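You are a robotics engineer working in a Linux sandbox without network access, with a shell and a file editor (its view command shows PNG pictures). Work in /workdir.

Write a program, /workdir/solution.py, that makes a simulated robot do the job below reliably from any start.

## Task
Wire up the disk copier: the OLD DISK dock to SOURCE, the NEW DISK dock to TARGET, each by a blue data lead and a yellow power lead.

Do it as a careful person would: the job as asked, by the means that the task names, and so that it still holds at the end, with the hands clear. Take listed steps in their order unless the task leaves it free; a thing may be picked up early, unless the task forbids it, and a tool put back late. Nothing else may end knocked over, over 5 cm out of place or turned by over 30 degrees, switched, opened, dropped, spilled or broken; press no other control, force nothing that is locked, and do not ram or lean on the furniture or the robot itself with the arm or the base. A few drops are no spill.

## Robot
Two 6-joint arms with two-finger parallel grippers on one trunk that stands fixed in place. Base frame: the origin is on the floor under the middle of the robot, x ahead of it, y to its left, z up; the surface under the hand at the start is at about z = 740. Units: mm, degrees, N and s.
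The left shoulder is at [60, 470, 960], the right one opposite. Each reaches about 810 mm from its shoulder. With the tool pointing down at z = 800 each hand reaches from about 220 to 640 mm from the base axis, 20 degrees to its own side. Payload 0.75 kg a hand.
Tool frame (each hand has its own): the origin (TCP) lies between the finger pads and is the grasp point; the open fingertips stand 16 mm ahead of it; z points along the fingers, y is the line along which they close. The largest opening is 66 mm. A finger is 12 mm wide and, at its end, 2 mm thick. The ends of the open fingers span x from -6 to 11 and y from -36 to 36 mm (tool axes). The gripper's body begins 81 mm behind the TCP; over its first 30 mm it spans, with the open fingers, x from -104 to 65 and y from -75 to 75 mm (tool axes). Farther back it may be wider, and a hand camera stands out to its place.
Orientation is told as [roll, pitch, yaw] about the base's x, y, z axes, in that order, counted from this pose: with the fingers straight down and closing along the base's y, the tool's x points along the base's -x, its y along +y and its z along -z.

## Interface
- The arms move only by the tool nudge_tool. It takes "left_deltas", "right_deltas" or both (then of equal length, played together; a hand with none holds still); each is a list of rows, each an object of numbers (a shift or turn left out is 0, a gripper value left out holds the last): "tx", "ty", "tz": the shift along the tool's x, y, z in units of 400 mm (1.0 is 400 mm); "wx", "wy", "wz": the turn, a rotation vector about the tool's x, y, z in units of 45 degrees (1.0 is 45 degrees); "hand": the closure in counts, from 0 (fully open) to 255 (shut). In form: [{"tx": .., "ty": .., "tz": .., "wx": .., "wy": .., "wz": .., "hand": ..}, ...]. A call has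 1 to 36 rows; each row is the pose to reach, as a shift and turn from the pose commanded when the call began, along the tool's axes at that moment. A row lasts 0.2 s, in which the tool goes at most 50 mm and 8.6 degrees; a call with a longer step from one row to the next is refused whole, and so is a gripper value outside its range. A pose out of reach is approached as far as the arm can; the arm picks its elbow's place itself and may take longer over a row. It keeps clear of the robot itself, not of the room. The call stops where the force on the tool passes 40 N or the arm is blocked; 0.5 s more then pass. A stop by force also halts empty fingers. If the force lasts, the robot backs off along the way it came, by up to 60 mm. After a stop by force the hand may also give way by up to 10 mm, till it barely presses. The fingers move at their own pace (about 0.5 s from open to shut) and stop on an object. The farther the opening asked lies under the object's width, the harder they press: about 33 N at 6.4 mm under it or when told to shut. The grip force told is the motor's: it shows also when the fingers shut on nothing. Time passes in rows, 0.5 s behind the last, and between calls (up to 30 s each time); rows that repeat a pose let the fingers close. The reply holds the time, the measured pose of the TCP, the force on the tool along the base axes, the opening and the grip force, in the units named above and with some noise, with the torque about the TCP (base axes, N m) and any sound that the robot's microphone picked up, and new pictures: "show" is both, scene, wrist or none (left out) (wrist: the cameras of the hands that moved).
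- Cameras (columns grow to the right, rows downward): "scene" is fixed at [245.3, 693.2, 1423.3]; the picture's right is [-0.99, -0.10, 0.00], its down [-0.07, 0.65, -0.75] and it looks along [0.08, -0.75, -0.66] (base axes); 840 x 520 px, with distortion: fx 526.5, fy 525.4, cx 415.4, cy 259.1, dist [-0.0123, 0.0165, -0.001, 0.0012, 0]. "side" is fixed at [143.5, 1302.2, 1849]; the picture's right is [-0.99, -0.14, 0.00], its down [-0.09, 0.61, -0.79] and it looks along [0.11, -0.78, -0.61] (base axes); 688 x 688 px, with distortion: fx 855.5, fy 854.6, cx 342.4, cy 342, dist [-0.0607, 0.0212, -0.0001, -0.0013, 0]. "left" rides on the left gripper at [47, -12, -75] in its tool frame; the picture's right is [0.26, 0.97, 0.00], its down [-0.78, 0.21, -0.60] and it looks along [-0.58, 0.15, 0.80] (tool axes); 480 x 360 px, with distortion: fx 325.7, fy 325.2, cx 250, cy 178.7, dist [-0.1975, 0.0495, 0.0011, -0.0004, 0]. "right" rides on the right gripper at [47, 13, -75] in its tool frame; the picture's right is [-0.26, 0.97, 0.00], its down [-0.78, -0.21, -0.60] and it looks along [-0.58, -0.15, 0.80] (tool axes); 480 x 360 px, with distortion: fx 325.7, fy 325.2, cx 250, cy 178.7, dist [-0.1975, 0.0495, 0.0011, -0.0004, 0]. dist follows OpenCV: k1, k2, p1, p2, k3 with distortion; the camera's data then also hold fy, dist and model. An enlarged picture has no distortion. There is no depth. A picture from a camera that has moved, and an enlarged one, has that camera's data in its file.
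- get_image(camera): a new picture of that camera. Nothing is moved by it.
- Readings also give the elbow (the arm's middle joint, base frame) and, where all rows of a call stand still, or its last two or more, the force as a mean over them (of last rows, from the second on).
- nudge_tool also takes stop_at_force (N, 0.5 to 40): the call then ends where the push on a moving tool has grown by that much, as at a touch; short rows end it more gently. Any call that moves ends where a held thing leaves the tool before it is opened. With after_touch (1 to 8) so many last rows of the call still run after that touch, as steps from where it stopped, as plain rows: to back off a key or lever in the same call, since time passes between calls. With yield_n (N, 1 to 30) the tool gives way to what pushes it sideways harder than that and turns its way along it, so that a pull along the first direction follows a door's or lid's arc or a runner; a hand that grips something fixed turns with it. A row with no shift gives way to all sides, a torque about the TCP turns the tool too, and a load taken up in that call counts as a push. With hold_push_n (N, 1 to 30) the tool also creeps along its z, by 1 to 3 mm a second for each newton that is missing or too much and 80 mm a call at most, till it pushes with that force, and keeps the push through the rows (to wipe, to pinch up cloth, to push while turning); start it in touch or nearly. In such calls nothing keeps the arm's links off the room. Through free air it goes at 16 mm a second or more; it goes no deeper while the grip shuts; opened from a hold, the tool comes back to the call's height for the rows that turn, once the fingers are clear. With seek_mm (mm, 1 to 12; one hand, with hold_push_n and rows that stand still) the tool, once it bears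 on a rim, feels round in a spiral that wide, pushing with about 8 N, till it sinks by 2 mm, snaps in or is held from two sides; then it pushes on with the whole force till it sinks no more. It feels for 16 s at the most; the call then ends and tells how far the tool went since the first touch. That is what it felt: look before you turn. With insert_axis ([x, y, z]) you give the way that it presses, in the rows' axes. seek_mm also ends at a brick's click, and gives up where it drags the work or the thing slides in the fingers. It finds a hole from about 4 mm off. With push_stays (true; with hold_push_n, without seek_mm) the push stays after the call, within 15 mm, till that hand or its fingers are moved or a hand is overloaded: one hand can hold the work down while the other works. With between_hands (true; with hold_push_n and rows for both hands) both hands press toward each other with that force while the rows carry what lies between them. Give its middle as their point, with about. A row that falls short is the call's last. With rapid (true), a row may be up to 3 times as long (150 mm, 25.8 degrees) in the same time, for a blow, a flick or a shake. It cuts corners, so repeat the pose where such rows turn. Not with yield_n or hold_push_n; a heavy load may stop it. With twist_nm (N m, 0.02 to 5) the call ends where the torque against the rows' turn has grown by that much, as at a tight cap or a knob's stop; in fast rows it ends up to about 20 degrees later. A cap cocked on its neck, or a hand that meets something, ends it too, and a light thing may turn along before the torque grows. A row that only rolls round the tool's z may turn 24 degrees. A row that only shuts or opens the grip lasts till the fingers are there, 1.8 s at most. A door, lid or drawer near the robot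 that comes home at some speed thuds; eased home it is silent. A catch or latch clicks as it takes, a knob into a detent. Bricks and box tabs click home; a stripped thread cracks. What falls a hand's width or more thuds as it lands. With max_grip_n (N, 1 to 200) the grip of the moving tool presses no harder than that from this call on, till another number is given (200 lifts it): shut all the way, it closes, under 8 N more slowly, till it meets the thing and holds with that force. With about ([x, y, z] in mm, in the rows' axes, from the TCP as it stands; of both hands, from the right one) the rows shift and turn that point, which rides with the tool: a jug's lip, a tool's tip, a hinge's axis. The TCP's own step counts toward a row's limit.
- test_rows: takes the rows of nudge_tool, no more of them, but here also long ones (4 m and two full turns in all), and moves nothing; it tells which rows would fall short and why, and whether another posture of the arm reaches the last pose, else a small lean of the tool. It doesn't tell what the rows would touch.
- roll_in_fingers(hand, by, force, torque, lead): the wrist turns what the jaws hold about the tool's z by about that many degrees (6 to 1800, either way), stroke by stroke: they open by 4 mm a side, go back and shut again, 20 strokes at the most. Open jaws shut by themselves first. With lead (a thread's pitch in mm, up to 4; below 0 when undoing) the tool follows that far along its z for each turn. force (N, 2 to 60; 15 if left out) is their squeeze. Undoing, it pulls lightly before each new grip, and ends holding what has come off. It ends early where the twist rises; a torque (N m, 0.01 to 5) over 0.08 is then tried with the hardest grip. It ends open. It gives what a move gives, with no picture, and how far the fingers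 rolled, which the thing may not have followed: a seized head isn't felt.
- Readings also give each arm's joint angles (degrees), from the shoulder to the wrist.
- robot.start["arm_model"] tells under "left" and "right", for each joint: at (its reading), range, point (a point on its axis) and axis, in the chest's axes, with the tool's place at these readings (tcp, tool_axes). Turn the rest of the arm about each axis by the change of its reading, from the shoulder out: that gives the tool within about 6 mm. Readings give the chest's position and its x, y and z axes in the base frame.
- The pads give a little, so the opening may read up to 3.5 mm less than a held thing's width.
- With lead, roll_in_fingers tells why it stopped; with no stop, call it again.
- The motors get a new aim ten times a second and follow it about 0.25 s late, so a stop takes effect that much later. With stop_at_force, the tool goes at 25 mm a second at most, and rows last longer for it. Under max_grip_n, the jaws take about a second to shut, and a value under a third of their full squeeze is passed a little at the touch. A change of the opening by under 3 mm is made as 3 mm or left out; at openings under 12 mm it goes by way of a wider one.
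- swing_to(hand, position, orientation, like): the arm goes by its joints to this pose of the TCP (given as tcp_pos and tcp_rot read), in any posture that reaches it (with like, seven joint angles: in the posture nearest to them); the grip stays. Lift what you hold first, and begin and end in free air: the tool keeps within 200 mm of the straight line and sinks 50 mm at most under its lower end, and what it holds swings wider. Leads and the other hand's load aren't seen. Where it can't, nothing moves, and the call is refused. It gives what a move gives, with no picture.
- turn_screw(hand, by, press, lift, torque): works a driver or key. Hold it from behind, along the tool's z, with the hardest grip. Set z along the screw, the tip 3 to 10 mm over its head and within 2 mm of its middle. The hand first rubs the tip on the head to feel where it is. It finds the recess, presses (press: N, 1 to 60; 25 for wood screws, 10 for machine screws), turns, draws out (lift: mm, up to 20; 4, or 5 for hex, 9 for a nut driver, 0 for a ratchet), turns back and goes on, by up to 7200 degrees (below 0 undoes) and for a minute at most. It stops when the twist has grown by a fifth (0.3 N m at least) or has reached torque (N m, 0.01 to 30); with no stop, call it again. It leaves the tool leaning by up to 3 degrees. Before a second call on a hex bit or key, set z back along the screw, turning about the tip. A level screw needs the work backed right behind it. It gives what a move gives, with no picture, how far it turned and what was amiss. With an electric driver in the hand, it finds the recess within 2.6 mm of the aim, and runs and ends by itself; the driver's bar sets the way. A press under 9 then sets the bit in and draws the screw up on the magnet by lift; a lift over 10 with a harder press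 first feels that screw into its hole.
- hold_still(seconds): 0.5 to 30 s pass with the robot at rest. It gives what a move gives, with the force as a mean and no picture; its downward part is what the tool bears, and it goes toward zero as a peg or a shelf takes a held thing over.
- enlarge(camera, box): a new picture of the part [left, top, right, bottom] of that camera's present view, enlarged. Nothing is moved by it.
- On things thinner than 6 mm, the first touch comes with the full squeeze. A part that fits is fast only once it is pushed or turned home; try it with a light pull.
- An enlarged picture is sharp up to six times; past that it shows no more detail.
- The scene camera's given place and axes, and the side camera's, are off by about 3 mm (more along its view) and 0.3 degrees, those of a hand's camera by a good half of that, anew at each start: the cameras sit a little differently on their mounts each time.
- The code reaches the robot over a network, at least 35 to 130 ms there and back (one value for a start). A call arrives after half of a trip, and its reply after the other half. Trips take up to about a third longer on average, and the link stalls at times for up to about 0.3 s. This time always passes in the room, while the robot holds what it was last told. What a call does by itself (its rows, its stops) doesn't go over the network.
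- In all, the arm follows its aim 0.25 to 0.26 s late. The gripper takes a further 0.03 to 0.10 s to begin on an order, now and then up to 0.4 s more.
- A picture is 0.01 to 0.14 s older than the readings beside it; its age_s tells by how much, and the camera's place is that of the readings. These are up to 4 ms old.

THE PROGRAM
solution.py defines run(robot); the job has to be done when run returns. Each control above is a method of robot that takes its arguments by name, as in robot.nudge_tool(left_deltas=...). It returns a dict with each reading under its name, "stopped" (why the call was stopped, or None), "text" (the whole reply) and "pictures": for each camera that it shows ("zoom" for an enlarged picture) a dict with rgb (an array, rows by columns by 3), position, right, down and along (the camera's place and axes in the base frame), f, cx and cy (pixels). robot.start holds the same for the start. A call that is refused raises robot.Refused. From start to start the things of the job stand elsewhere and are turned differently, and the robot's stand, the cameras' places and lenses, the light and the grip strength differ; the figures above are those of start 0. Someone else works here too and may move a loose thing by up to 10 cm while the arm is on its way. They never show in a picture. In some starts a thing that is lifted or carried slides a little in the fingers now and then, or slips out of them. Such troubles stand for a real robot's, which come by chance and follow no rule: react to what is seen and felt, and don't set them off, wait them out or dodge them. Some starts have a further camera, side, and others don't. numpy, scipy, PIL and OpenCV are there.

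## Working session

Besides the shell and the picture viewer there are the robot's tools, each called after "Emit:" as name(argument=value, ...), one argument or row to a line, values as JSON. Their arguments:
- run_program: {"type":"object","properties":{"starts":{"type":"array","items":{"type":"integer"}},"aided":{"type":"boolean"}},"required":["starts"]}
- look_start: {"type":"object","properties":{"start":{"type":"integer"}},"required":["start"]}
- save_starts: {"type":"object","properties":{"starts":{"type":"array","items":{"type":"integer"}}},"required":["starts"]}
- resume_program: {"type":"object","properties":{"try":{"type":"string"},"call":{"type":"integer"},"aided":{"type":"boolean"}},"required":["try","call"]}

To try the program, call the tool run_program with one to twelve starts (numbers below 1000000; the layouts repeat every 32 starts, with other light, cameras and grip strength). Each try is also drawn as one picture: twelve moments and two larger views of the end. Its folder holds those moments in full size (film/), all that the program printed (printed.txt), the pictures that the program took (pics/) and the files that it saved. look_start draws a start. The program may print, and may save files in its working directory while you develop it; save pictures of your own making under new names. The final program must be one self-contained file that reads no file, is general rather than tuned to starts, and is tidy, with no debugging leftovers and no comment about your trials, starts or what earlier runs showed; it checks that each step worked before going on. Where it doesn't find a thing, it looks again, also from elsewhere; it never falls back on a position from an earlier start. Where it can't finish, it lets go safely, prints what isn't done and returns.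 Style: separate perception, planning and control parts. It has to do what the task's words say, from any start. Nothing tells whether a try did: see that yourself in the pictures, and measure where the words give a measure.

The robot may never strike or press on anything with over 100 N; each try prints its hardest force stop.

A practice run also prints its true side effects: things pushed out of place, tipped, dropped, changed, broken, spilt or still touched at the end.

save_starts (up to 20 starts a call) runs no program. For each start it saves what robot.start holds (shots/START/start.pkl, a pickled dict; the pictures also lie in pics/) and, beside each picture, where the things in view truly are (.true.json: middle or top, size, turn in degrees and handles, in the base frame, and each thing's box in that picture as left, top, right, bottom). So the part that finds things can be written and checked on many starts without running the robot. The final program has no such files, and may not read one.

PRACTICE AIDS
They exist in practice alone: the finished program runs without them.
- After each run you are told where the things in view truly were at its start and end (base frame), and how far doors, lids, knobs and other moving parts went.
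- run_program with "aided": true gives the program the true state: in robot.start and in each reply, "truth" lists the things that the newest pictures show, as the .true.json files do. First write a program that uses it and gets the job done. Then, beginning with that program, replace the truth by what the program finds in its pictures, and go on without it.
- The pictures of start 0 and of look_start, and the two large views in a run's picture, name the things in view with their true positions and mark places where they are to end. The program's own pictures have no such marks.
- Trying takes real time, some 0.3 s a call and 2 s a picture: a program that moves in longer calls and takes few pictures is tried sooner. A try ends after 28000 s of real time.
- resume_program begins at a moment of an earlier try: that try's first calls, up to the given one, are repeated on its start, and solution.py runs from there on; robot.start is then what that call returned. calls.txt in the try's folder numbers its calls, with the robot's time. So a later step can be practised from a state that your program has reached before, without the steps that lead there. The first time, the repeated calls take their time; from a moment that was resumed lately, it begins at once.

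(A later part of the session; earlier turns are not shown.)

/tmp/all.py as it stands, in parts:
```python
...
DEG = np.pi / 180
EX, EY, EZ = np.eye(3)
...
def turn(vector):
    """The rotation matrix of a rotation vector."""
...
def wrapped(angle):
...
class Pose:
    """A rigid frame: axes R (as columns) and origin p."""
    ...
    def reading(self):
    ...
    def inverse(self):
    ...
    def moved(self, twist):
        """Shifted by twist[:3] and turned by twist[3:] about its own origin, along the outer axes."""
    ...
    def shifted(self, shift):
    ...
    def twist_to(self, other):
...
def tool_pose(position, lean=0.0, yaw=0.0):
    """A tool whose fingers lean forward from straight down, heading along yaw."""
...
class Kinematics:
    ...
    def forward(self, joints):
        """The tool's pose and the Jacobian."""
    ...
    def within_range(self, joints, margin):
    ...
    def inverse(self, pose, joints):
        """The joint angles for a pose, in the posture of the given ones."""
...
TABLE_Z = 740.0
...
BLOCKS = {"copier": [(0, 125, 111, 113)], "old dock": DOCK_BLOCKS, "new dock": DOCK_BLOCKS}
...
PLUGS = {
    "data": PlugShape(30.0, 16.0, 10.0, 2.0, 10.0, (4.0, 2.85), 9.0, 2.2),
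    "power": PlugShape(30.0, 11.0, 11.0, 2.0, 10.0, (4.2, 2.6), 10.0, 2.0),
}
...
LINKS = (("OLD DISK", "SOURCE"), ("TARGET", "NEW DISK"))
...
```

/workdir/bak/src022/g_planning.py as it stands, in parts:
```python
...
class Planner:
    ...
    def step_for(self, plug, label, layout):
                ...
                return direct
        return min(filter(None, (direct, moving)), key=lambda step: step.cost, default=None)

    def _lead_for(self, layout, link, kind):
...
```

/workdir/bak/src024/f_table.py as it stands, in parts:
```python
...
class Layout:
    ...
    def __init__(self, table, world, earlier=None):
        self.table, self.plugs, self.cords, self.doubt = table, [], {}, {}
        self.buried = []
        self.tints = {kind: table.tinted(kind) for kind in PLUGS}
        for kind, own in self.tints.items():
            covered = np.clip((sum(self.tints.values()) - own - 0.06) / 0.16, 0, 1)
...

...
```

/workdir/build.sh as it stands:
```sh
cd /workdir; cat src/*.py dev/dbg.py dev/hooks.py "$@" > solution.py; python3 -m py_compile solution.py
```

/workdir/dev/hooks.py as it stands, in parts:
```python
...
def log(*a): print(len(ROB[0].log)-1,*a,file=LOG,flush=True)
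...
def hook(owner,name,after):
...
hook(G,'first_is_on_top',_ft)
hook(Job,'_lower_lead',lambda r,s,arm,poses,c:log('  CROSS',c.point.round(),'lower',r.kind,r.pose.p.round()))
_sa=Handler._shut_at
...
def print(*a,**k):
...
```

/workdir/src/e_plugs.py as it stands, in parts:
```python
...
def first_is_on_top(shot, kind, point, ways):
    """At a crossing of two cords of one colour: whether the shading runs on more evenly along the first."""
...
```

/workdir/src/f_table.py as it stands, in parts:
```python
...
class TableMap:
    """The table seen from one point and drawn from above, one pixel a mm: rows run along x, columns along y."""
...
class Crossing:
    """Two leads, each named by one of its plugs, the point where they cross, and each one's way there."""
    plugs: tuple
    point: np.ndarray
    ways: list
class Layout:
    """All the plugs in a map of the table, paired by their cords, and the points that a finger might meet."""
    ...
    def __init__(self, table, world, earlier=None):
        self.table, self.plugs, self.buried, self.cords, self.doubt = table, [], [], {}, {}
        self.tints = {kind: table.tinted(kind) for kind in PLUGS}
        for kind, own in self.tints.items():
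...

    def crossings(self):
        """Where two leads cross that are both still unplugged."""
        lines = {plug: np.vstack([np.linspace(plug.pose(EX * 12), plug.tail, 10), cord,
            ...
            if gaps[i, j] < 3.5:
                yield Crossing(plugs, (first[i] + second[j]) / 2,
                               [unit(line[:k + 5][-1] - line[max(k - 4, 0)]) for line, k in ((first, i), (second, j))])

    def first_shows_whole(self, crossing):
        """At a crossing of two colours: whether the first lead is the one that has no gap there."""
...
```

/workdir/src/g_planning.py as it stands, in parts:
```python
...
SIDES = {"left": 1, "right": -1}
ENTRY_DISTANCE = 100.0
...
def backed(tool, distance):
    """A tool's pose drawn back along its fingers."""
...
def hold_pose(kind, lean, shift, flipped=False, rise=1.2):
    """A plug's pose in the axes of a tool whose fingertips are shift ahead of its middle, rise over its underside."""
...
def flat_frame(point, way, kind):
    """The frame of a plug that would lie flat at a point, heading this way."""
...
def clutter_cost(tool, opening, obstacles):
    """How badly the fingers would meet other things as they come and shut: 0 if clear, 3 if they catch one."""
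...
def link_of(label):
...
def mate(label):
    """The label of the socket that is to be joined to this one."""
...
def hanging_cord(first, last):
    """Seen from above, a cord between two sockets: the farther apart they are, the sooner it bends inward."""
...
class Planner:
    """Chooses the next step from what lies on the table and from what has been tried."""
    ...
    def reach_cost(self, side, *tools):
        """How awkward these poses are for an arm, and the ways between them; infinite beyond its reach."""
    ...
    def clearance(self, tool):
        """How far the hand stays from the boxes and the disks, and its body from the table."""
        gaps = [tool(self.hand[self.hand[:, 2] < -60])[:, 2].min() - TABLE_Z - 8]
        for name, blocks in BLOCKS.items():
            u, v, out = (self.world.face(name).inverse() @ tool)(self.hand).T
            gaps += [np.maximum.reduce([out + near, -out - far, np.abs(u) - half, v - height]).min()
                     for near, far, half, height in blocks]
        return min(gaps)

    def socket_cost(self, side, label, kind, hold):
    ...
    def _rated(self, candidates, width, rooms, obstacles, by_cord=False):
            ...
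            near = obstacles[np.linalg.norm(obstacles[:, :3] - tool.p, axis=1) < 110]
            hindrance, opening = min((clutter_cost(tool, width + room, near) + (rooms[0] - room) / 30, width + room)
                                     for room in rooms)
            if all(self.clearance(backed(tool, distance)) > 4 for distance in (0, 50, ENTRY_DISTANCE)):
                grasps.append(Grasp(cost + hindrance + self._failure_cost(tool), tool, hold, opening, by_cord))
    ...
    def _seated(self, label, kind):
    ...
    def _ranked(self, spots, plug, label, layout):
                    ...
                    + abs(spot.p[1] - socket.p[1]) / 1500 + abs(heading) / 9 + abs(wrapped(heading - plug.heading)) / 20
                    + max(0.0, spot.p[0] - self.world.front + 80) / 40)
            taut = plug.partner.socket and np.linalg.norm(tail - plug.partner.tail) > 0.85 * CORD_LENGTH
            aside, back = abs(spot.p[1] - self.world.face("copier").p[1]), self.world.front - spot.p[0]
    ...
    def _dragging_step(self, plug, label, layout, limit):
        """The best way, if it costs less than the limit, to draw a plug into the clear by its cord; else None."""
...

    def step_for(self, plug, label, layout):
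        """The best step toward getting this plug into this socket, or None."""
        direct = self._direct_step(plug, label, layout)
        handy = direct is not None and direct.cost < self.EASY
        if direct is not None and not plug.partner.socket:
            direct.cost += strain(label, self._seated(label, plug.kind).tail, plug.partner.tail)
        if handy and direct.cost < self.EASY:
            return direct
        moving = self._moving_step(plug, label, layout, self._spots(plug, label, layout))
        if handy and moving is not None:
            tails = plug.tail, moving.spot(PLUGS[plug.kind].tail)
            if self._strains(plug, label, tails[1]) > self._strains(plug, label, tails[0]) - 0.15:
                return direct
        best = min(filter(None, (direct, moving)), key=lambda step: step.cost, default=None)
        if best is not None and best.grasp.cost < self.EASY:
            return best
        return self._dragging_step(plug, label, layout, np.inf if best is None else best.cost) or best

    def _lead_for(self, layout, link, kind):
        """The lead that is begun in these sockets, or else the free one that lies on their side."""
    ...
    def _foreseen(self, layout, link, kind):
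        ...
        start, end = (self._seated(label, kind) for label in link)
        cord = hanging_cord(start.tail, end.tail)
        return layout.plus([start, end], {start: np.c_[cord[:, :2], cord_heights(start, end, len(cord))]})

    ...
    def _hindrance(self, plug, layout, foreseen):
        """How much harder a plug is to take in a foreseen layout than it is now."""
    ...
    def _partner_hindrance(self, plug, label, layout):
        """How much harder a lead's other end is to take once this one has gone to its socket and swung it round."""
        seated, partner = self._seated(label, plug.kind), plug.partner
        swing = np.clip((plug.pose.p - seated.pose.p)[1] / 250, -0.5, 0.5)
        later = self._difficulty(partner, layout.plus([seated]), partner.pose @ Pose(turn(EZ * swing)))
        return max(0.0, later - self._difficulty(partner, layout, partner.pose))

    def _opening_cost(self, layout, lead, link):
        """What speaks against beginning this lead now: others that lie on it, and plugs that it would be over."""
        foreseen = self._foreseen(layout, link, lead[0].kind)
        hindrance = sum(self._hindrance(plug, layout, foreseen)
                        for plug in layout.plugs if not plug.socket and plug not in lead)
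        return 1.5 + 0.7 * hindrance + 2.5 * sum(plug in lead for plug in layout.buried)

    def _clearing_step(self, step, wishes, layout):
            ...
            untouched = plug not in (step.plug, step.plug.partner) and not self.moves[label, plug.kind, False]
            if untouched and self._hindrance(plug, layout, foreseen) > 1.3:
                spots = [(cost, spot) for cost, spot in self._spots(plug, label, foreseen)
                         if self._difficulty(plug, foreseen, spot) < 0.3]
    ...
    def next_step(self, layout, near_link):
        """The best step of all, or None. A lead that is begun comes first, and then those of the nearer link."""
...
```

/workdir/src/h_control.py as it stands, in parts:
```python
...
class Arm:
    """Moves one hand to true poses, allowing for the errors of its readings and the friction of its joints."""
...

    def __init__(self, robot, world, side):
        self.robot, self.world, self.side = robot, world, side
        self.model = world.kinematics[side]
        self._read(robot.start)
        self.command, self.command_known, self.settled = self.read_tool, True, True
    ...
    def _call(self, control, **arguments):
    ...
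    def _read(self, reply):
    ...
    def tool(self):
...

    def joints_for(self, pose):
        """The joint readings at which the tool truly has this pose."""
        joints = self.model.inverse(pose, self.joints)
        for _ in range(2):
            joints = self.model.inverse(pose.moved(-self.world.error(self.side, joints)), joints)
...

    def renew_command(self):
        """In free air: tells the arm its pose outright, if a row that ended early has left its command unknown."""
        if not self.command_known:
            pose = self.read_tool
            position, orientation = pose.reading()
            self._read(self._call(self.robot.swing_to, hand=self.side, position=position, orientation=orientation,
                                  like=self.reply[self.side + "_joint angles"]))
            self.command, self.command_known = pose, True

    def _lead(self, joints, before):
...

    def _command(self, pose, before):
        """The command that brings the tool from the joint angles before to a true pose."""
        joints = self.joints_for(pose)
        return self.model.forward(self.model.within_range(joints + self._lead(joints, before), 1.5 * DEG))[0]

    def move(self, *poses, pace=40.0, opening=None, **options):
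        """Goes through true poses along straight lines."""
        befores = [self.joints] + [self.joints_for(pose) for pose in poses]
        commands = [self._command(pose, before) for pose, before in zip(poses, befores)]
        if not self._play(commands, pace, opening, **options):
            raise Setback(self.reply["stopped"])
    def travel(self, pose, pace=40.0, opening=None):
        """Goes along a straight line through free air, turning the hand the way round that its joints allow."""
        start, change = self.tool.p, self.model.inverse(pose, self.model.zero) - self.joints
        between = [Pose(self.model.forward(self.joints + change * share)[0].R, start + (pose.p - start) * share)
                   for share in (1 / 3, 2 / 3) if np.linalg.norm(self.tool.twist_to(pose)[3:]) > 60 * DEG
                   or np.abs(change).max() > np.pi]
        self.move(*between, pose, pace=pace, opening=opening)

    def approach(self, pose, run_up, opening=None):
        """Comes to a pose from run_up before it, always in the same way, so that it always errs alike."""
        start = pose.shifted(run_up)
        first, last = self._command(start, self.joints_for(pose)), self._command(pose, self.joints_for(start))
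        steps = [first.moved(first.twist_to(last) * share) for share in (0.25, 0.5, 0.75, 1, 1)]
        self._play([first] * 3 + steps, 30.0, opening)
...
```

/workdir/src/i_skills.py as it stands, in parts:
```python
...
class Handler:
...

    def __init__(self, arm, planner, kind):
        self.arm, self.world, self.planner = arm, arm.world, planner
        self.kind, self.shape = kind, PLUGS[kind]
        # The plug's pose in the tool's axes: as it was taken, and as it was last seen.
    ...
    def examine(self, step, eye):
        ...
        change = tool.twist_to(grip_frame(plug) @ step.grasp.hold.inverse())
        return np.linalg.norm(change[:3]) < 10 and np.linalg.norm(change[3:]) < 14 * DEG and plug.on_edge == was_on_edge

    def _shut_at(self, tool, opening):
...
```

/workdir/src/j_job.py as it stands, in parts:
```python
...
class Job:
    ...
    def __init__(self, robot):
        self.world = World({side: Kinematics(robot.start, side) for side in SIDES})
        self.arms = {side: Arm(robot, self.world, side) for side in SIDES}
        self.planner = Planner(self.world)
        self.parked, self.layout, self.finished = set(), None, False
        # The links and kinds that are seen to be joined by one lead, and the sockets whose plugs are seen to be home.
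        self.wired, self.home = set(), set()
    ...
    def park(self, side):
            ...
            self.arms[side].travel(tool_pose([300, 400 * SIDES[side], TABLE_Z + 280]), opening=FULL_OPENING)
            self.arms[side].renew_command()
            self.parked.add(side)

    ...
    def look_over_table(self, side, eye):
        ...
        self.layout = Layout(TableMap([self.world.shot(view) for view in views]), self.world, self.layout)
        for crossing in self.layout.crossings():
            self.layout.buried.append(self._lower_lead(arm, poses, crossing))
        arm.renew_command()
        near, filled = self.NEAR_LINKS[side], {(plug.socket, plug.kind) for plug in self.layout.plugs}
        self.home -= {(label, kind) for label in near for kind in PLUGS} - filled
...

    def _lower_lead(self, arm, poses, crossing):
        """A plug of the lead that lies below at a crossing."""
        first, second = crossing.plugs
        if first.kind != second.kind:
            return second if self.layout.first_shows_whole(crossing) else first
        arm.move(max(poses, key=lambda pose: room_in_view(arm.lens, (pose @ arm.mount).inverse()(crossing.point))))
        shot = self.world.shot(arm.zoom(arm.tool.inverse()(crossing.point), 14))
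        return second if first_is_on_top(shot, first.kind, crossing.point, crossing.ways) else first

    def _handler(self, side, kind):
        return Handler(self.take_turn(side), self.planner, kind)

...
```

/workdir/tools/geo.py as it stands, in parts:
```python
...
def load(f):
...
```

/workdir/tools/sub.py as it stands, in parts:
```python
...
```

```bash
cd /workdir && cat > /tmp/p.py <<'EOF'
import sys;sys.path[:0]=['tools']
from sub import sub
sub('src/f_table.py',
('''        self.table, self.plugs, self.buried, self.cords, self.doubt = table, [], [], {}, {}
''','''        self.table, self.plugs, self.cords, self.doubt = table, [], {}, {}
        # For each crossing, a plug of the upper lead and one of the lower.
        self.overlaps = []
'''),
('''    def crossings(self):
''','''    def within_loop(self, point, link):
        """Whether a point lies between the boxes and a lead that hangs between the sockets of another link."""
        loops = (np.vstack([plug.pose(EX * 40), cord, plug.partner.pose(EX * 40)]) for plug, cord in self.cords.items()
                 if not {plug.socket, plug.partner.socket} & {None, *link})
        return any(cv2.pointPolygonTest(np.float32(loop[:, :2]), point[:2].tolist(), False) > 0 for loop in loops)

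    def crossings(self):
'''))
sub('src/g_planning.py',
('''        for name, blocks in BLOCKS.items():
''','''        for name in self.world.found:
'''),
('''                     for near, far, half, height in blocks]
        return min(gaps)
''','''                     for near, far, half, height in BLOCKS[name]]
        return min(gaps)

    def way(self, side, joints, start, goal):
        """Poses that lead to a goal clear of the boxes, with the hand turning the way round that its joints allow."""
        model, way = self.world.kinematics[side], []
        change = wrapped(model.inverse(goal, model.zero)) - joints
        count = 1 + int(max(np.abs(change).max() / (35 * DEG), np.linalg.norm(goal.p - start.p) / 150))
        for share in np.arange(1, count) / count:
            pose = Pose(model.forward(joints + change * share)[0].R, start.p + (goal.p - start.p) * share)
            detours = (pose.shifted(distance * (0.8 * EZ - 0.6 * EX)) for distance in range(0, 150, 15))
            way.append(next((detour for detour in detours if self.clearance(detour) > 25), pose))
        return way + [goal]
'''),
('''            hindrance, opening = min((clutter_cost(tool, width + room, near) + (rooms[0] - room) / 30, width + room)
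                                     for room in rooms)
''','''            caution = (1 + 0.5 * sum(np.linalg.norm(other.p - tool.p) < 15 for other in self.failed_grasps)) / 30
            hindrance, opening = min((clutter_cost(tool, width + room, near) + caution * (rooms[0] - room), width + room)
                                     for room in rooms)
'''),
('''                    + max(0.0, spot.p[0] - self.world.front + 80) / 40)
''','''                    + max(0.0, spot.p[0] - self.world.front + 80) / 40 + 2 * layout.within_loop(spot.p, link_of(label)))
'''),
('''        """The best step toward getting this plug into this socket, or None."""
        direct''','''        """The best step toward getting this plug into this socket, or None.

        Lifted out of another link's loop, a plug would hook its cord round that lead, so it is rather drawn out.
        """
        step = self._lifting_step(plug, label, layout)
        if step is None:
            return self._dragging_step(plug, label, layout, np.inf)
        if layout.within_loop(plug.pose.p, link_of(label)):
            step.cost += 4.0
        elif step.grasp.cost < self.EASY:
            return step
        return self._dragging_step(plug, label, layout, step.cost) or step

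    def _lifting_step(self, plug, label, layout):
        """The best way to take a plug by its body, to the socket or to a better spot on the table; or None."""
        direct'''),
('''        best = min(filter(None, (direct, moving)), key=lambda step: step.cost, default=None)
        if best is not None and best.grasp.cost < self.EASY:
            return best
        return self._dragging_step(plug, label, layout, np.inf if best is None else best.cost) or best
''','''        return min(filter(None, (direct, moving)), key=lambda step: step.cost, default=None)
'''),
('''        """What speaks against beginning this lead now: others that lie on it, and plugs that it would be over."""
''','''        """What speaks against beginning this lead now: plugs that it would hang over, and leads that lie on it."""
'''),
('''        return 1.5 + 0.7 * hindrance + 2.5 * sum(plug in lead for plug in layout.buried)
''','''        # A lead that lies on this one is carried along, which is worst if it belongs to the other link.
        fellows = [plug for kind in PLUGS for plug in self._lead_for(layout, link, kind) or []]
        burden = sum(2.5 if upper in fellows else 8.0 for upper, lower in layout.overlaps if lower in lead)
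        return 1.5 + 0.7 * hindrance + burden
'''))
# put _lifting_step before step_for
s=open('src/g_planning.py').read()
a=s.index('    def step_for(');b=s.index('    def _lifting_step(');c=s.index('    def _lead_for(')
open('src/g_planning.py','w').write(s[:a]+s[b:c]+s[a:b]+s[c:])
sub('src/h_control.py',
('''    def __init__(self, robot, world, side):
        self.robot, self.world, self.side = robot, world, side
        self.model = world.kinematics[side]
''','''    def __init__(self, robot, planner, side):
        self.robot, self.planner, self.world, self.side = robot, planner, planner.world, side
        self.model = self.world.kinematics[side]
'''),
('''    def joints_for(self, pose):
        """The joint readings at which the tool truly has this pose."""
        joints = self.model.inverse(pose, self.joints)
''','''    def joints_for(self, pose, near=None):
        """The joint readings, near the given or else the present ones, at which the tool truly has this pose."""
        joints = self.model.inverse(pose, self.joints if near is None else near)
'''),
('''    def _command(self, pose, before):
        """The command that brings the tool from the joint angles before to a true pose."""
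        joints = self.joints_for(pose)
''','''    def _command(self, joints, before):
        """The command that brings the joints from the angles before to these."""
'''),
('''        befores = [self.joints] + [self.joints_for(pose) for pose in poses]
        commands = [self._command(pose, before) for pose, before in zip(poses, befores)]
''','''        way = [self.joints]
        for pose in poses:
            way.append(self.joints_for(pose, way[-1]))
        commands = [self._command(joints, before) for before, joints in zip(way, way[1:])]
'''),
('''        """Goes along a straight line through free air, turning the hand the way round that its joints allow."""
        start, change = self.tool.p, self.model.inverse(pose, self.model.zero) - self.joints
        between = [Pose(self.model.forward(self.joints + change * share)[0].R, start + (pose.p - start) * share)
                   for share in (1 / 3, 2 / 3) if np.linalg.norm(self.tool.twist_to(pose)[3:]) > 60 * DEG
                   or np.abs(change).max() > np.pi]
        self.move(*between, pose, pace=pace, opening=opening)
''','''        """Goes through free air to a pose, and once more if it has lost track of its command on the way."""
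        for _ in range(2):
            self.move(*self.planner.way(self.side, self.joints, self.tool, pose), pace=pace, opening=opening)
            if self.command_known:
                return
            self._renew_command()
'''),
('''    def renew_command(self):
        """In free air: tells the arm its pose outright, if a row that ended early has left its command unknown."""
        if not self.command_known:
            pose = self.read_tool
            position, orientation = pose.reading()
            self._read(self._call(self.robot.swing_to, hand=self.side, position=position, orientation=orientation,
                                  like=self.reply[self.side + "_joint angles"]))
            self.command, self.command_known = pose, True
''','''    def _renew_command(self):
        """In free air: tells the arm its pose outright, as a row that ends early leaves its command unknown."""
        pose = self.read_tool
        position, orientation = pose.reading()
        self._read(self._call(self.robot.swing_to, hand=self.side, position=position, orientation=orientation,
                              like=self.reply[self.side + "_joint angles"]))
        self.command, self.command_known = pose, True
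'''),
('''        start = pose.shifted(run_up)
        first, last = self._command(start, self.joints_for(pose)), self._command(pose, self.joints_for(start))
''','''        start, end = self.joints_for(pose.shifted(run_up)), self.joints_for(pose)
        first, last = self._command(start, end), self._command(end, start)
'''))
sub('src/i_skills.py',
('''    def __init__(self, arm, planner, kind):
        self.arm, self.world, self.planner = arm, arm.world, planner
''','''    def __init__(self, arm, kind):
        self.arm, self.world, self.planner = arm, arm.world, arm.planner
'''),
('''        return np.linalg.norm(change[:3]) < 10 and np.linalg.norm(change[3:]) < 14 * DEG and plug.on_edge == was_on_edge
''','''        if np.linalg.norm(change[:3]) < 10 and np.linalg.norm(change[3:]) < 14 * DEG and plug.on_edge == was_on_edge:
            return True
        self.arm.move(backed(tool, ENTRY_DISTANCE))
        return False
'''))
sub('src/j_job.py',
('''        self.arms = {side: Arm(robot, self.world, side) for side in SIDES}
        self.planner = Planner(self.world)
''','''        self.planner = Planner(self.world)
        self.arms = {side: Arm(robot, self.planner, side) for side in SIDES}
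'''),
('''            self.arms[side].renew_command()
''',''),
('''        for crossing in self.layout.crossings():
            self.layout.buried.append(self._lower_lead(arm, poses, crossing))
        arm.renew_command()
''','''        for crossing in self.layout.crossings():
            self.layout.overlaps.append(crossing.plugs[::1 if self._first_is_upper(arm, poses, crossing) else -1])
'''),
('''    def _lower_lead(self, arm, poses, crossing):
        """A plug of the lead that lies below at a crossing."""
''','''    def _first_is_upper(self, arm, poses, crossing):
        """Whether the first lead of a crossing lies on the second; leads of one colour need a closer look."""
'''),
('''            return second if self.layout.first_shows_whole(crossing) else first
        arm.move(max(''','''            return self.layout.first_shows_whole(crossing)
        arm.travel(max('''),
('''        return second if first_is_on_top(shot, first.kind, crossing.point, crossing.ways) else first
''','''        return first_is_on_top(shot, first.kind, crossing.point, crossing.ways)
'''),
('Handler(self.take_turn(side), self.planner, kind)','Handler(self.take_turn(side), kind)'))
sub('dev/hooks.py',
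("""hook(Job,'_lower_lead',lambda r,s,arm,poses,c:log('  CROSS',c.point.round(),'lower',r.kind,r.pose.p.round()))""",
"""hook(Job,'_first_is_upper',lambda r,s,arm,poses,c:log('  CROSS',c.point.round(),'lower',c.plugs[int(r)].kind,c.plugs[int(r)].pose.p.round()))
def _wy(r,s,side,joints,start,goal):
    n=len(r);d=[round(np.linalg.norm(p.p-start.p-(goal.p-start.p)*(i+1)/n)) for i,p in enumerate(r)]
    if max(d): log('  DETOUR',side,start.p.round(),goal.p.round(),d)
hook(Planner,'way',_wy)
def _tv(r,s,pose,*a,**k):
    e=tw(pose.twist_to(s.tool))
    if np.linalg.norm(e[:3])>25 or np.linalg.norm(e[3:])>8: log('  OFF',s.side,e,(s.joints/DEG).round())
hook(Arm,'travel',_tv)
hook(Arm,'_renew_command',lambda r,s:log('  RENEWED',s.side))"""))
sub('tools/replan2.py',
("""        for k,x,y in re.findall(r'lower (\\w+) \\[ *(\\d+)\\. +(-?\\d+)\\.',b): L.buried.append(min([p for p in L.plugs if p.kind==k],key=lambda p:np.hypot(*(p.pose.p[:2]-[int(x),int(y)]))))
""","""        for c,(k,x,y) in zip(L.crossings(),re.findall(r'lower (\\w+) \\[ *(\\d+)\\. +(-?\\d+)\\.',b)): L.overlaps.append(sorted(c.plugs,key=lambda p:-np.hypot(*(p.pose.p[:2]-[int(x),int(y)]))))
"""))
EOF
python /tmp/p.py; sh build.sh; awk 'length>120{print FILENAME": "FNR": "length}' src/*.py; cat tools/kp.py | head -20; grep -n "buried\|renew_command" src/*.py
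```

```text
src/g_planning.py: 212: 121
import sys,pickle,glob,warnings;sys.path[:0]=['/workdir/tools'];warnings.simplefilter('ignore')
from mont import mont
exec(''.join(open(f).read() for f in sorted(glob.glob('/workdir/src/*.py'))))
np.set_printoptions(precision=2,suppress=True,linewidth=200)
def tw(t): return np.r_[t[:3],t[3:]/DEG]
def unplain(x):
    if isinstance(x,tuple) and len(x) and isinstance(x[0],str) and x[0]=='Pose': return Pose(x[1],x[2])
    if isinstance(x,tuple) and len(x) and isinstance(x[0],str) and x[0]=='View':
        d=unplain(x[1]);K=d['K']
        return View(dict(rgb=d['rgb'],f=K[0,0],fy=K[1,1],cx=K[0,2],cy=K[1,2],dist=d['dist']),d['side'],d['joints'],d['read_tool'],d['mount'])
    if isinstance(x,dict): return {k:unplain(v) for k,v in x.items()}
    if isinstance(x,list): return [unplain(v) for v in x]
    return x
def kload(run): return unplain(pickle.load(open(f'/workdir/runs/{run}/keep.pkl','rb')))
src/h_control.py:118:    def _renew_command(self):
src/h_control.py:149:            self._renew_command()
```

```bash
cd /workdir && cat > /tmp/p.py <<'EOF'
import sys;sys.path[:0]=['tools']
from sub import sub
sub('src/g_planning.py',
('''            caution = (1 + 0.5 * sum(np.linalg.norm(other.p - tool.p) < 15 for other in self.failed_grasps)) / 30
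            hindrance, opening = min((clutter_cost(tool, width + room, near) + caution * (rooms[0] - room), width + room)
                                     for room in rooms)
''','''            wary = (1 + 0.5 * sum(np.linalg.norm(other.p - tool.p) < 15 for other in self.failed_grasps)) / 30
            hindrance, opening = min((clutter_cost(tool, width + room, near) + wary * (rooms[0] - room), width + room)
                                     for room in rooms)
'''))
EOF
python /tmp/p.py; sh build.sh; awk 'length>120{print FILENAME": "FNR": "length}' src/*.py
(python tools/replan2.py 030_start90011:0,1,3,5,6,8,9 027_start45:9,11 027_start100:8 > /tmp/r1.txt 2>&1 &) ; python tools/replan2.py 030_start120004:0,1,2,3,4,6,8 026_start68:10; sleep 20; cat /tmp/r1.txt
```

```text
start90011 0 old 3.09 p 403 -236 T  | new 3.1 p[403, -236]>T g0.0 4sTraceback (most recent call last):
  File "/workdir/tools/replan2.py", line 12, in <module>
    t=time.time();r=Planner(w).next_step(L,LINKS[m['views'][0].side=='right'])
                    ~~~~~~~~~~~~~~~~~~~~^^^^^^^^^^^^^^^^^^^^^^^^^^^^^^^^^^^^^^
  File "<string>", line 1681, in next_step
  File "<string>", line 1655, in _clearing_step
  File "<string>", line 1515, in _spots
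  File "<string>", line 1500, in _ranked
  File "<string>", line 1157, in within_loop
  File "<string>", line 1157, in <genexpr>
  File "<string>", line 1156, in <genexpr>
AttributeError: 'NoneType' object has no attribute 'socket'
```

```bash
cd /workdir && cat > tools/ways.py <<'EOF'
import sys,time;sys.path[:0]=['/workdir/tools']
from lay import *
rng=np.random.default_rng(0)
for run in sys.argv[1:]:
    m=[k for k in kload(run) if k['tag']=='map'][-1];w=mkworld(m['state']);P=Planner(w)
    for side,sg in SIDES.items():
        M=w.kinematics[side];mount=m['views'][0].mount
        fixed=[tool_pose([300,400*sg,TABLE_Z+280])]+[Pose(R,np.multiply(e,[1,sg,1])-R@mount.p) for e in Job.EYES for R in [turn(EX*sg*s)@tool_pose([0,0,0],-20*DEG).R for s in Job.SWINGS[[0,-1]]]]
        ent=[]
        while len(ent)<60:
            fr=flat_frame([w.front-rng.uniform(25,220),sg*rng.uniform(-100,380)],[np.cos(h:=rng.uniform(-1.5,1.5)),np.sin(h)],'power')
            t=fr@hold_pose('power',rng.choice(P.MOVING_LEANS),0,rng.random()<.6).inverse()
            if all(P.clearance(backed(t,d))>4 for d in(0,50,100)) and P.reach_cost(side,t,backed(t,100))<.45: ent.append(backed(t,100))
        res=[]
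        for i,e in enumerate(ent):
            for a,b in ((fixed[i%len(fixed)],e),(e,fixed[i%len(fixed)]),(e,ent[i-1])):
                q=wrapped(M.inverse(a,M.zero));way=P.way(side,q,a,b);cl=[];over=0;err=0
                for s,t in zip([a]+way,way):
                    for sh in (.25,.5,.75,1):
                        p=s.moved(s.twist_to(t)*sh);q=M.inverse(p,q);cl.append(P.clearance(p));over=max(over,np.abs(q-M.within_range(q,0)).max()/DEG);err=max(err,np.linalg.norm(M.forward(q)[0].p-p.p))
                res.append((min(cl),min(cl)-min(P.clearance(a),P.clearance(b)),over,err,np.abs(q-wrapped(M.inverse(b,M.zero))).max()/DEG,len(way)))
        r=np.array(res);print(run,side,'clear',np.sort(r[:,0])[:5],'rel',np.sort(r[:,1])[:3],'over',np.sort(r[:,2])[-8:],'err',np.sort(r[:,3])[-4:],'wind',np.sort(r[:,4])[-3:])
EOF
python tools/ways.py 030_start110015 030_start60022
```

```text
030_start110015 left clear [30.9  33.42 39.04 39.39 39.39] rel [-26.84 -26.84 -26.68] over [0. 0. 0. 0. 0. 0. 0. 0.] err [0. 0. 0. 0.] wind [0. 0. 0.]
030_start110015 right clear [19.76 26.57 27.63 29.2  29.2 ] rel [-44.48 -25.33 -25.33] over [0.84 0.84 0.84 0.84 0.84 0.84 0.84 0.84] err [0. 0. 0. 0.] wind [0. 0. 0.]
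030_start60022 left clear [17.6  17.6  17.81 22.42 22.42] rel [-27.96 -26.21 -25.96] over [0.33 0.33 0.33 0.33 0.33 0.33 0.33 0.33] err [0. 0. 0. 0.] wind [0. 0. 0.]
030_start60022 right clear [16.54 23.92 23.92 26.82 27.34] rel [-29.78 -19.39 -19.39] over [0. 0. 0. 0. 0. 0. 0. 0.] err [0. 0. 0. 0.] wind [0. 0. 0.]
```

```bash
cd /workdir && cat > /tmp/p.py <<'EOF'
import sys;sys.path[:0]=['tools']
from sub import sub
sub('src/g_planning.py',
('''        cord = hanging_cord(start.tail, end.tail)
''','''        start.partner, end.partner, cord = end, start, hanging_cord(start.tail, end.tail)
'''))
EOF
python /tmp/p.py; sh build.sh
python tools/replan2.py 030_start90011:1,3,5,6,8,9 027_start45:9,11 027_start100:8 > /tmp/r1.txt 2>&1 & 
cd /workdir; python tools/replan2.py 030_start120004:0,1,2,3,4,6,8 026_start68:10; wait; cat /tmp/r1.txt
```

```text
start120004 0 old 2.33 d 421 37 T move | new 2.3 d[421, 37]>T @[377, -55] g0.0 3s
start120004 1 old 0.8 d 465 -75 N move | new 0.8 d[465, -75]>N @[427, -157] g0.0 4s
start120004 2 old 1.5 p 377 -93 T  | new 1.5 p[377, -93]>T g0.0 2s
start120004 3 old 0.0 p 403 -211 N  | new 0.0 p[403, -211]>N g0.0 1s
start120004 4 old 4.0 d 424 37 T  | new 0.9 d[424, 37]>T @[377, -55] g0.0 2s
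start120004 6 old 1.23 d 433 87 O move | new 1.2 d[433, 87]>O @[402, 163] g0.0 4s
start120004 8 old 3.63 d 405 -124 S  | new 5.0 d[352, 138]>O g0.0 3s
start68 10 old 2.85 d 426 32 T  | new 3.0 d[426, 32]>T g1.3 1s
start90011 1 old 2.38 p 405 -234 T  | new 2.4 p[405, -234]>T g0.0 3s
start90011 3 old 4.0 d 442 -29 T  | new 0.8 d[414, 45]>O @[435, 140] g0.0 5s
start90011 5 old 0.8 d 415 45 O move | new 0.8 d[415, 45]>O @[435, 119] g0.0 2s
start90011 6 old 0.89 d 414 43 O move | new 0.9 d[414, 43]>O @[435, 139] g0.0 4s
start90011 8 old 0.0 p 409 332 O  | new 0.0 p[409, 332]>O g0.0 0s
start90011 9 old 2.86 d 404 -144 S move | new 4.6 d[436, 135]>O g0.6 2s
start45 9 old 3.7 d 438 65 T CORD | new 3.7 d[438, 65]>T @[396, -16] CORD g0.6 2s
start45 11 old 4.46 d 409 62 T move | new 3.9 d[409, 62]>T @[374, 3] CORD g0.6 2s
start100 8 old 3.55 d 406 -125 S  | new 5.2 d[356, 139]>O g0.0 2s
```

```bash
cd /workdir
cat > /tmp/p.py <<'EOF'
import sys;sys.path[:0]=['tools']
from sub import sub
sub('src/f_table.py',
('''        # For each crossing, a plug of the upper lead and one of the lower.
''','''        # For each crossing, the nearer plug of the upper lead and that of the lower.
'''),
('''    """Two leads, each named by one of its plugs, the point where they cross, and each one's way there."""
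''','''    """Two leads, each named by its nearer plug, the point where they cross, and each one's way there."""
'''),
('''                yield Crossing(plugs, (first[i] + second[j]) / 2,
''','''                ends = [plug if 2 * k < len(lines[plug]) else plug.partner for plug, k in zip(plugs, (i, j))]
                yield Crossing(ends, (first[i] + second[j]) / 2,
'''),
('''    plugs: tuple
''','''    plugs: list
'''))
sub('src/g_planning.py',
('''    def _opening_cost(self, layout, lead, link):
''','''    def _is_pinned(self, plug, link, layout):
        """Whether a lead of the other link lies on this end's cord, and would be carried along with it."""
        fellows = [end for kind in PLUGS for end in self._lead_for(layout, link, kind) or []]
        return any(lower is plug and upper not in fellows for upper, lower in layout.overlaps)

    def _opening_cost(self, layout, lead, link):
'''),
('''        # A lead that lies on this one is carried along, which is worst if it belongs to the other link.
        fellows = [plug for kind in PLUGS for plug in self._lead_for(layout, link, kind) or []]
        burden = sum(2.5 if upper in fellows else 8.0 for upper, lower in layout.overlaps if lower in lead)
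        return 1.5 + 0.7 * hindrance + burden
''','''        return (1.5 + 0.7 * hindrance + 2.5 * sum(lower in lead for _, lower in layout.overlaps)
                + 5.5 * any(self._is_pinned(plug, link, layout) for plug in lead))
'''),
('''            if untouched and self._hindrance(plug, layout, foreseen) > 1.3:
''','''            free = untouched and not self._is_pinned(plug, link_of(label), layout)
            if free and self._hindrance(plug, layout, foreseen) > 1.3:
'''))
sub('tools/replan2.py',("key=lambda p:-np.hypot(*(p.pose.p[:2]-[int(x),int(y)]))","key=lambda p:-min(np.hypot(*(q.pose.p[:2]-[int(x),int(y)])) for q in (p,p.partner))"))
EOF
python /tmp/p.py; sh build.sh
cat > tools/wish.py <<'EOF'
import sys,time,re;sys.path[:0]=['/workdir/tools']
from lay import *
def st(r): return r and '%.1f %s%s>%s%s%s g%.1f tool%s'%(r.cost,r.plug.kind[0],r.plug.pose.p[:2].round().astype(int).tolist(),r.label[0],' @%s'%r.spot.p[:2].round().astype(int).tolist() if r.spot else '',' CORD' if r.grasp.by_cord else '',r.grasp.cost,r.grasp.tool.p[:2].round().astype(int).tolist())
for a in sys.argv[1:]:
    run,_,sel=a.partition(':');M=[k for k in kload(run) if k['tag']=='map']
    blocks=re.split(r'\n\d+ MAP ',open(f'runs/{run}/log.txt').read())[1:]
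    for i in [int(x) for x in sel.split(',')]:
        b=blocks[i];m=M[i];w=mkworld(m['state']);L=Layout(TableMap(list(zip(m['views'],m['cams']))),w);P=Planner(w)
        for c,(k,x,y) in zip(L.crossings(),re.findall(r'lower (\w+) \[ *(\d+)\. +(-?\d+)\.',b)): L.overlaps.append(sorted(c.plugs,key=lambda p:-min(np.hypot(*(q.pose.p[:2]-[int(x),int(y)])) for q in (p,p.partner))))
        print(run,i,'front',round(w.front),'NEXT',st(P.next_step(L,LINKS[m['views'][0].side=='right'])))
        for link,kind in itertools.product(LINKS,PLUGS):
            lead=P._lead_for(L,link,kind) or []
            for plug,label in zip(lead,link):
                if not plug.socket:
                    if plug.partner.socket: label=mate(plug.partner.socket)
                    print('   open %.1f partner %.1f'%(P._opening_cost(L,lead,link),.7*P._partner_hindrance(plug,label,L)),'lift',st(P._lifting_step(plug,label,L)),'| drag',st(P._dragging_step(plug,label,L,np.inf)) if L.within_loop(plug.pose.p,link) else '')
EOF
python tools/wish.py 030_start90011:9 027_start100:8 > /tmp/r1.txt 2>&1 & 
cd /workdir; python tools/wish.py 030_start120004:0,4,6,8; wait; cat /tmp/r1.txt
```

```text
030_start120004 0 front 507 NEXT 3.6 d[380, -17]>S g0.0 tool[377, -15]
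   open 3.4 partner 0.0 lift 0.9 d[433, 93]>O g0.0 tool[430, 95] | drag 
   open 3.4 partner 0.0 lift 0.3 d[380, -17]>S g0.0 tool[377, -15] | drag 
   open 5.7 partner 0.0 lift 0.7 p[398, 267]>O g0.0 tool[394, 265] | drag 
   open 5.7 partner 0.0 lift 0.0 p[457, 163]>S g0.0 tool[454, 161] | drag 
   open 14.1 partner 0.0 lift 1.0 d[421, 37]>T g0.0 tool[417, 36] | drag 
   open 14.1 partner 0.0 lift 0.8 d[462, -76]>N @[427, -177] g0.0 tool[458, -77] | drag 
   open 3.6 partner 0.0 lift 1.5 p[376, -93]>T @[377, -67] g0.8 tool[377, -93] | drag 
   open 3.6 partner 0.1 lift 0.1 p[396, -211]>N g0.0 tool[392, -211] | drag 
030_start120004 4 front 507 NEXT 4.6 d[382, -16]>S g0.0 tool[379, -14]
   open 3.5 partner 0.0 lift 0.8 d[434, 93]>O g0.0 tool[431, 95] | drag 
   open 3.5 partner 0.0 lift 0.3 d[382, -16]>S g0.0 tool[379, -14] | drag 
   open 6.0 partner 0.0 lift 0.7 p[399, 267]>O g0.0 tool[396, 264] | drag 
   open 6.0 partner 0.0 lift 0.0 p[458, 162]>S g0.0 tool[455, 160] | drag 
   open 9.5 partner 0.0 lift 0.0 d[424, 37]>T g0.0 tool[420, 35] | drag 
   open 9.5 partner 0.0 lift 1.5 d[428, -155]>N g0.0 tool[424, -155] | drag 
030_start120004 6 front 507 NEXT 1.2 d[433, 87]>O @[402, 163] g0.0 tool[428, 87]
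   open 2.3 partner 0.5 lift 0.9 d[433, 87]>O @[352, 143] g0.0 tool[428, 87] | drag 
   open 2.3 partner 0.0 lift 2.3 d[408, -124]>S @[402, 1] g0.7 tool[415, -130] | drag 3.1 d[408, -124]>S @[355, -44] CORD g0.2 tool[349, -80]
   open 3.6 partner 0.0 lift 0.7 p[399, 266]>O g0.0 tool[396, 263] | drag 
   open 3.6 partner 0.0 lift 0.0 p[457, 161]>S g0.0 tool[454, 159] | drag 
030_start120004 8 front 507 NEXT 5.0 d[352, 138]>O g0.0 tool[349, 136]
   open 2.2 partner 0.3 lift 2.5 d[352, 138]>O g0.0 tool[349, 136] | drag 
   open 2.2 partner 0.0 lift 1.5 d[405, -124]>S g1.3 tool[401, -122] | drag 4.3 d[405, -124]>S @[350, -49] CORD g0.3 tool[345, -85]
   open 6.1 partner 0.0 lift 0.8 p[398, 267]>O g0.0 tool[394, 265] | drag 
   open 6.1 partner 0.0 lift 0.0 p[456, 163]>S g0.0 tool[453, 161] | drag 
030_start90011 9 front 517 NEXT 4.6 d[436, 135]>O g0.6 tool[433, 133]
   open 1.5 partner 0.0 lift 3.1 d[436, 135]>O g0.6 tool[433, 133] | drag 
   open 1.5 partner 0.0 lift 1.4 d[404, -144]>S @[387, -3] g0.4 tool[412, -149] | drag 5.0 d[404, -144]>S @[352, -67] CORD g0.3 tool[331, -91]
027_start100 8 front 506 NEXT 5.2 d[356, 139]>O g0.0 tool[353, 137]
   open 2.2 partner 0.5 lift 2.5 d[356, 139]>O g0.0 tool[353, 137] | drag 
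   open 2.2 partner 0.0 lift 1.4 d[406, -125]>S @[376, 0] g0.4 tool[409, -128] | drag 4.6 d[406, -125]>S @[331, -71] CORD g0.4 tool[346, -83]
   open 6.0 partner 0.0 lift 0.8 p[398, 267]>O g0.0 tool[394, 265] | drag 
   open 6.0 partner 0.0 lift 0.0 p[456, 163]>S g0.0 tool[453, 161] | drag 
```

```bash
cd /workdir && cat > /tmp/p.py <<'EOF'
import sys;sys.path[:0]=['tools']
from sub import sub
sub('src/g_planning.py',
('''        seated, partner = self._seated(label, plug.kind), plug.partner
''','''        seated, partner = self._seated(label, plug.kind), plug.partner
        if layout.within_loop(partner.pose.p, link_of(label)):
            return 6.0
'''))
EOF
python /tmp/p.py; sh build.sh; awk 'length>120{print FILENAME": "FNR": "length}' src/*.py; cp -r src bak/src031
python tools/replan2.py 030_start90011:9 030_start120004:8 027_start100:8; sed -n 355,362p runs/030_start90011/calls.txt; echo 030_start90011 > dev/resume.txt; grep -n "MAP" runs/030_start90011/log.txt | sed -n 9,10p | cut -c1-40; python - <<'EOF'
import pickle
C=pickle.load(open('/workdir/runs/030_start90011/calls.pkl','rb'))
for i in range(352,369): print(i,C[i][0],C[i][2].get('left_tcp_pos'))
EOF
```

```text
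start90011 9 old 2.86 d 404 -144 S move | new 6.5 d[404, -144]>S @[352, -67] CORD g0.3 2s
start120004 8 old 3.63 d 405 -124 S  | new 1.3 d[352, 138]>O @[402, 163] g0.0 4s
start100 8 old 3.55 d 406 -125 S  | new 1.3 d[356, 139]>O @[401, 163] g0.0 3s
355 513.7 s nudge_tool
356 515.0 s nudge_tool
357 516.3 s hold_still
358 516.4 s get_image
359 516.7 s enlarge
360 517.8 s nudge_tool
361 520.0 s nudge_tool
362 520.0 s get_image
119:324 MAP left {'data': np.False_, 'po
137:368 MAP left {'data': np.False_, 'po
352 nudge_tool [495.8, 208.9, 806.2]
353 nudge_tool [495.4, 209.5, 806.3]
354 nudge_tool [495.2, 209.9, 806.4]
355 nudge_tool [473.3, 211.3, 847.3]
356 nudge_tool [469.7, 209.7, 846.4]
357 hold_still [469.5, 209.7, 846.5]
358 get_image None
359 enlarge None
360 nudge_tool [439.7, 208.9, 901.1]
361 nudge_tool [295.6, 135.9, 1033.2]
362 get_image None
363 nudge_tool [296.2, 109.5, 1021.5]
364 get_image None
365 nudge_tool [289.6, 68.3, 1020.9]
366 get_image None
367 nudge_tool [288.5, 36.3, 1037.0]
368 get_image None
```

Emit:
resume_program(
  try="030_start90011",
  call=361,
)

```text
start 90011: the program ran to its end; ended at 818 s after 202 calls; force stops 0; side effects: none; picture: runs/031_start90011/film.png
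truly, at the start (base frame, mm): blue data lead middle [280.0, 41.0, 744.0]; blue data plug middle [406.0, 45.0, 745.0], turned -116.0 degrees; blue data plug middle [339.0, -63.0, 745.0], turned -118.0 degrees; blue data lead middle [318.0, -67.0, 743.0]; blue data plug middle [432.0, -30.0, 745.0], turned -103.0 degrees; blue data plug middle [408.0, -147.0, 745.0], turned -101.0 degrees; yellow power lead middle [312.0, 253.0, 743.0]; yellow power plug middle [398.0, 338.0, 745.0], turned -75.0 degrees; yellow power plug middle [429.0, 222.0, 745.0], turned -75.0 degrees; yellow power lead middle [309.0, -314.0, 743.0]; yellow power plug middle [399.0, -233.0, 745.0], turned -78.0 degrees; yellow power plug middle [424.0, -351.0, 745.0], turned -78.0 degrees
truly, at the end (base frame, mm): blue data lead middle [408.0, 139.0, 774.0]; blue data plug middle [495.0, 260.0, 792.0], turned -90.0 degrees; blue data plug middle [494.0, 18.0, 792.0], turned -91.0 degrees; blue data lead middle [408.0, -158.0, 773.0]; blue data plug middle [494.0, -38.0, 792.0], turned -89.0 degrees; blue data plug middle [494.0, -280.0, 792.0], turned -91.0 degrees; yellow power lead middle [395.0, 141.0, 768.0]; yellow power plug middle [495.0, 210.0, 792.0], turned -90.0 degrees; yellow power plug middle [494.0, 70.0, 792.0], turned -90.0 degrees; yellow power lead middle [395.0, -160.0, 767.0]; yellow power plug middle [495.0, -90.0, 792.0], turned -90.0 degrees; yellow power plug middle [494.0, -230.0, 792.0], turned -90.0 degrees; cover screw middle [370.0, 515.0, 752.0], turned -90.0 degrees; cover screw middle [370.0, 545.0, 752.0], turned -90.0 degrees; vented base cover middle [210.0, 525.0, 747.0], turned -90.0 degrees; blue screw stand middle [370.0, 560.0, 745.0], turned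 -90.0 degrees
All four leads are plugged in.
ddrag dS dO real 312 s
```

```bash
cd /workdir; echo 030_start30003 > dev/resume.txt; sed -n 183,226p runs/029_start30003/calls.txt | awk '{printf "%s:%s:%s ",$1,$2,substr($4,1,4)}'
```

```text
183:254.8:nudg 184:256.0:nudg 185:263.7:nudg 186:264.9:nudg 187:266.4:nudg 188:267.4:nudg 189:271.1:nudg 190:271.1:get_ 191:272.5:nudg 192:272.6:get_ 193:274.0:nudg 194:274.1:get_ 195:275.5:nudg 196:275.6:get_ 197:288.1:nudg 198:289.2:nudg 199:290.5:hold 200:290.6:enla 201:290.8:enla 202:294.0:nudg 203:295.3:hold 204:295.4:enla 205:302.6:nudg 206:305.2:nudg 207:307.4:nudg 208:308.6:nudg 209:313.3:nudg 210:315.1:nudg 211:316.4:nudg 212:317.6:nudg 213:318.8:nudg 214:320.4:nudg 215:321.5:nudg 216:325.7:nudg 217:325.8:get_ 218:327.2:nudg 219:327.3:get_ 220:328.7:nudg 221:328.8:get_ 222:330.2:nudg 223:330.2:get_ 224:337.7:swin 225:340.9:nudg 226:345.0:nudg 
```

Emit:
resume_program(
  try="029_start30003",
  call=223,
)

```text
start 30003: the program ran to its end; ended at 932 s after 394 calls; force stops 0; side effects: none; picture: runs/032_start30003/film.png
truly, at the start (base frame, mm): blue data lead middle [302.0, 107.0, 743.0]; blue data plug middle [422.0, 115.0, 745.0], turned -118.0 degrees; blue data plug middle [371.0, 7.0, 745.0], turned -116.0 degrees; blue data lead middle [339.0, -158.0, 744.0]; blue data plug middle [391.0, -49.0, 745.0], turned -55.0 degrees; blue data plug middle [460.0, -147.0, 745.0], turned -55.0 degrees; yellow power lead middle [325.0, 79.0, 745.0]; yellow power plug middle [401.0, 173.0, 746.0], turned -71.0 degrees; yellow power plug middle [445.0, 58.0, 745.0], turned -68.0 degrees; yellow power lead middle [308.0, -201.0, 743.0]; yellow power plug middle [382.0, -105.0, 745.0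], turned -64.0 degrees; yellow power plug middle [428.0, -215.0, 745.0], turned -67.0 degrees
truly, at the end (base frame, mm): blue data lead middle [410.0, 135.0, 773.0]; blue data plug middle [494.0, 259.0, 792.0], turned -88.0 degrees; blue data plug middle [494.0, 18.0, 793.0], turned -91.0 degrees; blue data lead middle [406.0, -163.0, 774.0]; blue data plug middle [494.0, -40.0, 792.0], turned -86.0 degrees; blue data plug middle [494.0, -280.0, 792.0], turned -91.0 degrees; yellow power lead middle [397.0, 147.0, 764.0]; yellow power plug middle [495.0, 210.0, 792.0], turned -91.0 degrees; yellow power plug middle [495.0, 70.0, 792.0], turned -91.0 degrees; yellow power lead middle [397.0, -162.0, 766.0]; yellow power plug middle [494.0, -91.0, 793.0], turned -87.0 degrees; yellow power plug middle [495.0, -230.0, 792.0], turned -90.0 degrees; electric cross screwdriver middle [429.0, 750.0, 899.0], turned -90.0 degrees
All four leads are plugged in.
dm dS pm pN dN dT pT real 640 s
```

```bash
cd /workdir; python - <<'EOF'
import pickle
C=pickle.load(open('/workdir/runs/032_start30003/calls.pkl','rb'))
print(C[0][2]['left_joint angles'],C[0][2]['right_joint angles'],C[0][2]['left_tcp_rot'],C[0][2]['right_tcp_rot'])
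EOF
grep -E "DETOUR|OFF|RENEWED|SAY|!" runs/031_start90011/log.txt runs/032_start30003/log.txt | cut -c1-200; diff -rq src bak/src031
```

```text
[44.6, 14.3, 0.0, 90.4, 52.9, 63.5, 14.2] [16.0, -21.3, 0.0, 119.4, -0.7, 79.4, 19.5] [-50.0, 9.1, -14.6] [0.2, -2.6, -3.4]
runs/031_start90011/log.txt:97   ! ['heard: snap']
runs/031_start90011/log.txt:141   ! ['heard: snap']
runs/031_start90011/log.txt:195 SAY All four leads are plugged in.
runs/032_start30003/log.txt:104   ! ['heard: snap']
runs/032_start30003/log.txt:179   ! ['heard: snap']
runs/032_start30003/log.txt:222   ! ['heard: snap']
runs/032_start30003/log.txt:268   ! ['heard: snap']
runs/032_start30003/log.txt:334   ! ['heard: snap']
runs/032_start30003/log.txt:387 SAY All four leads are plugged in.
```

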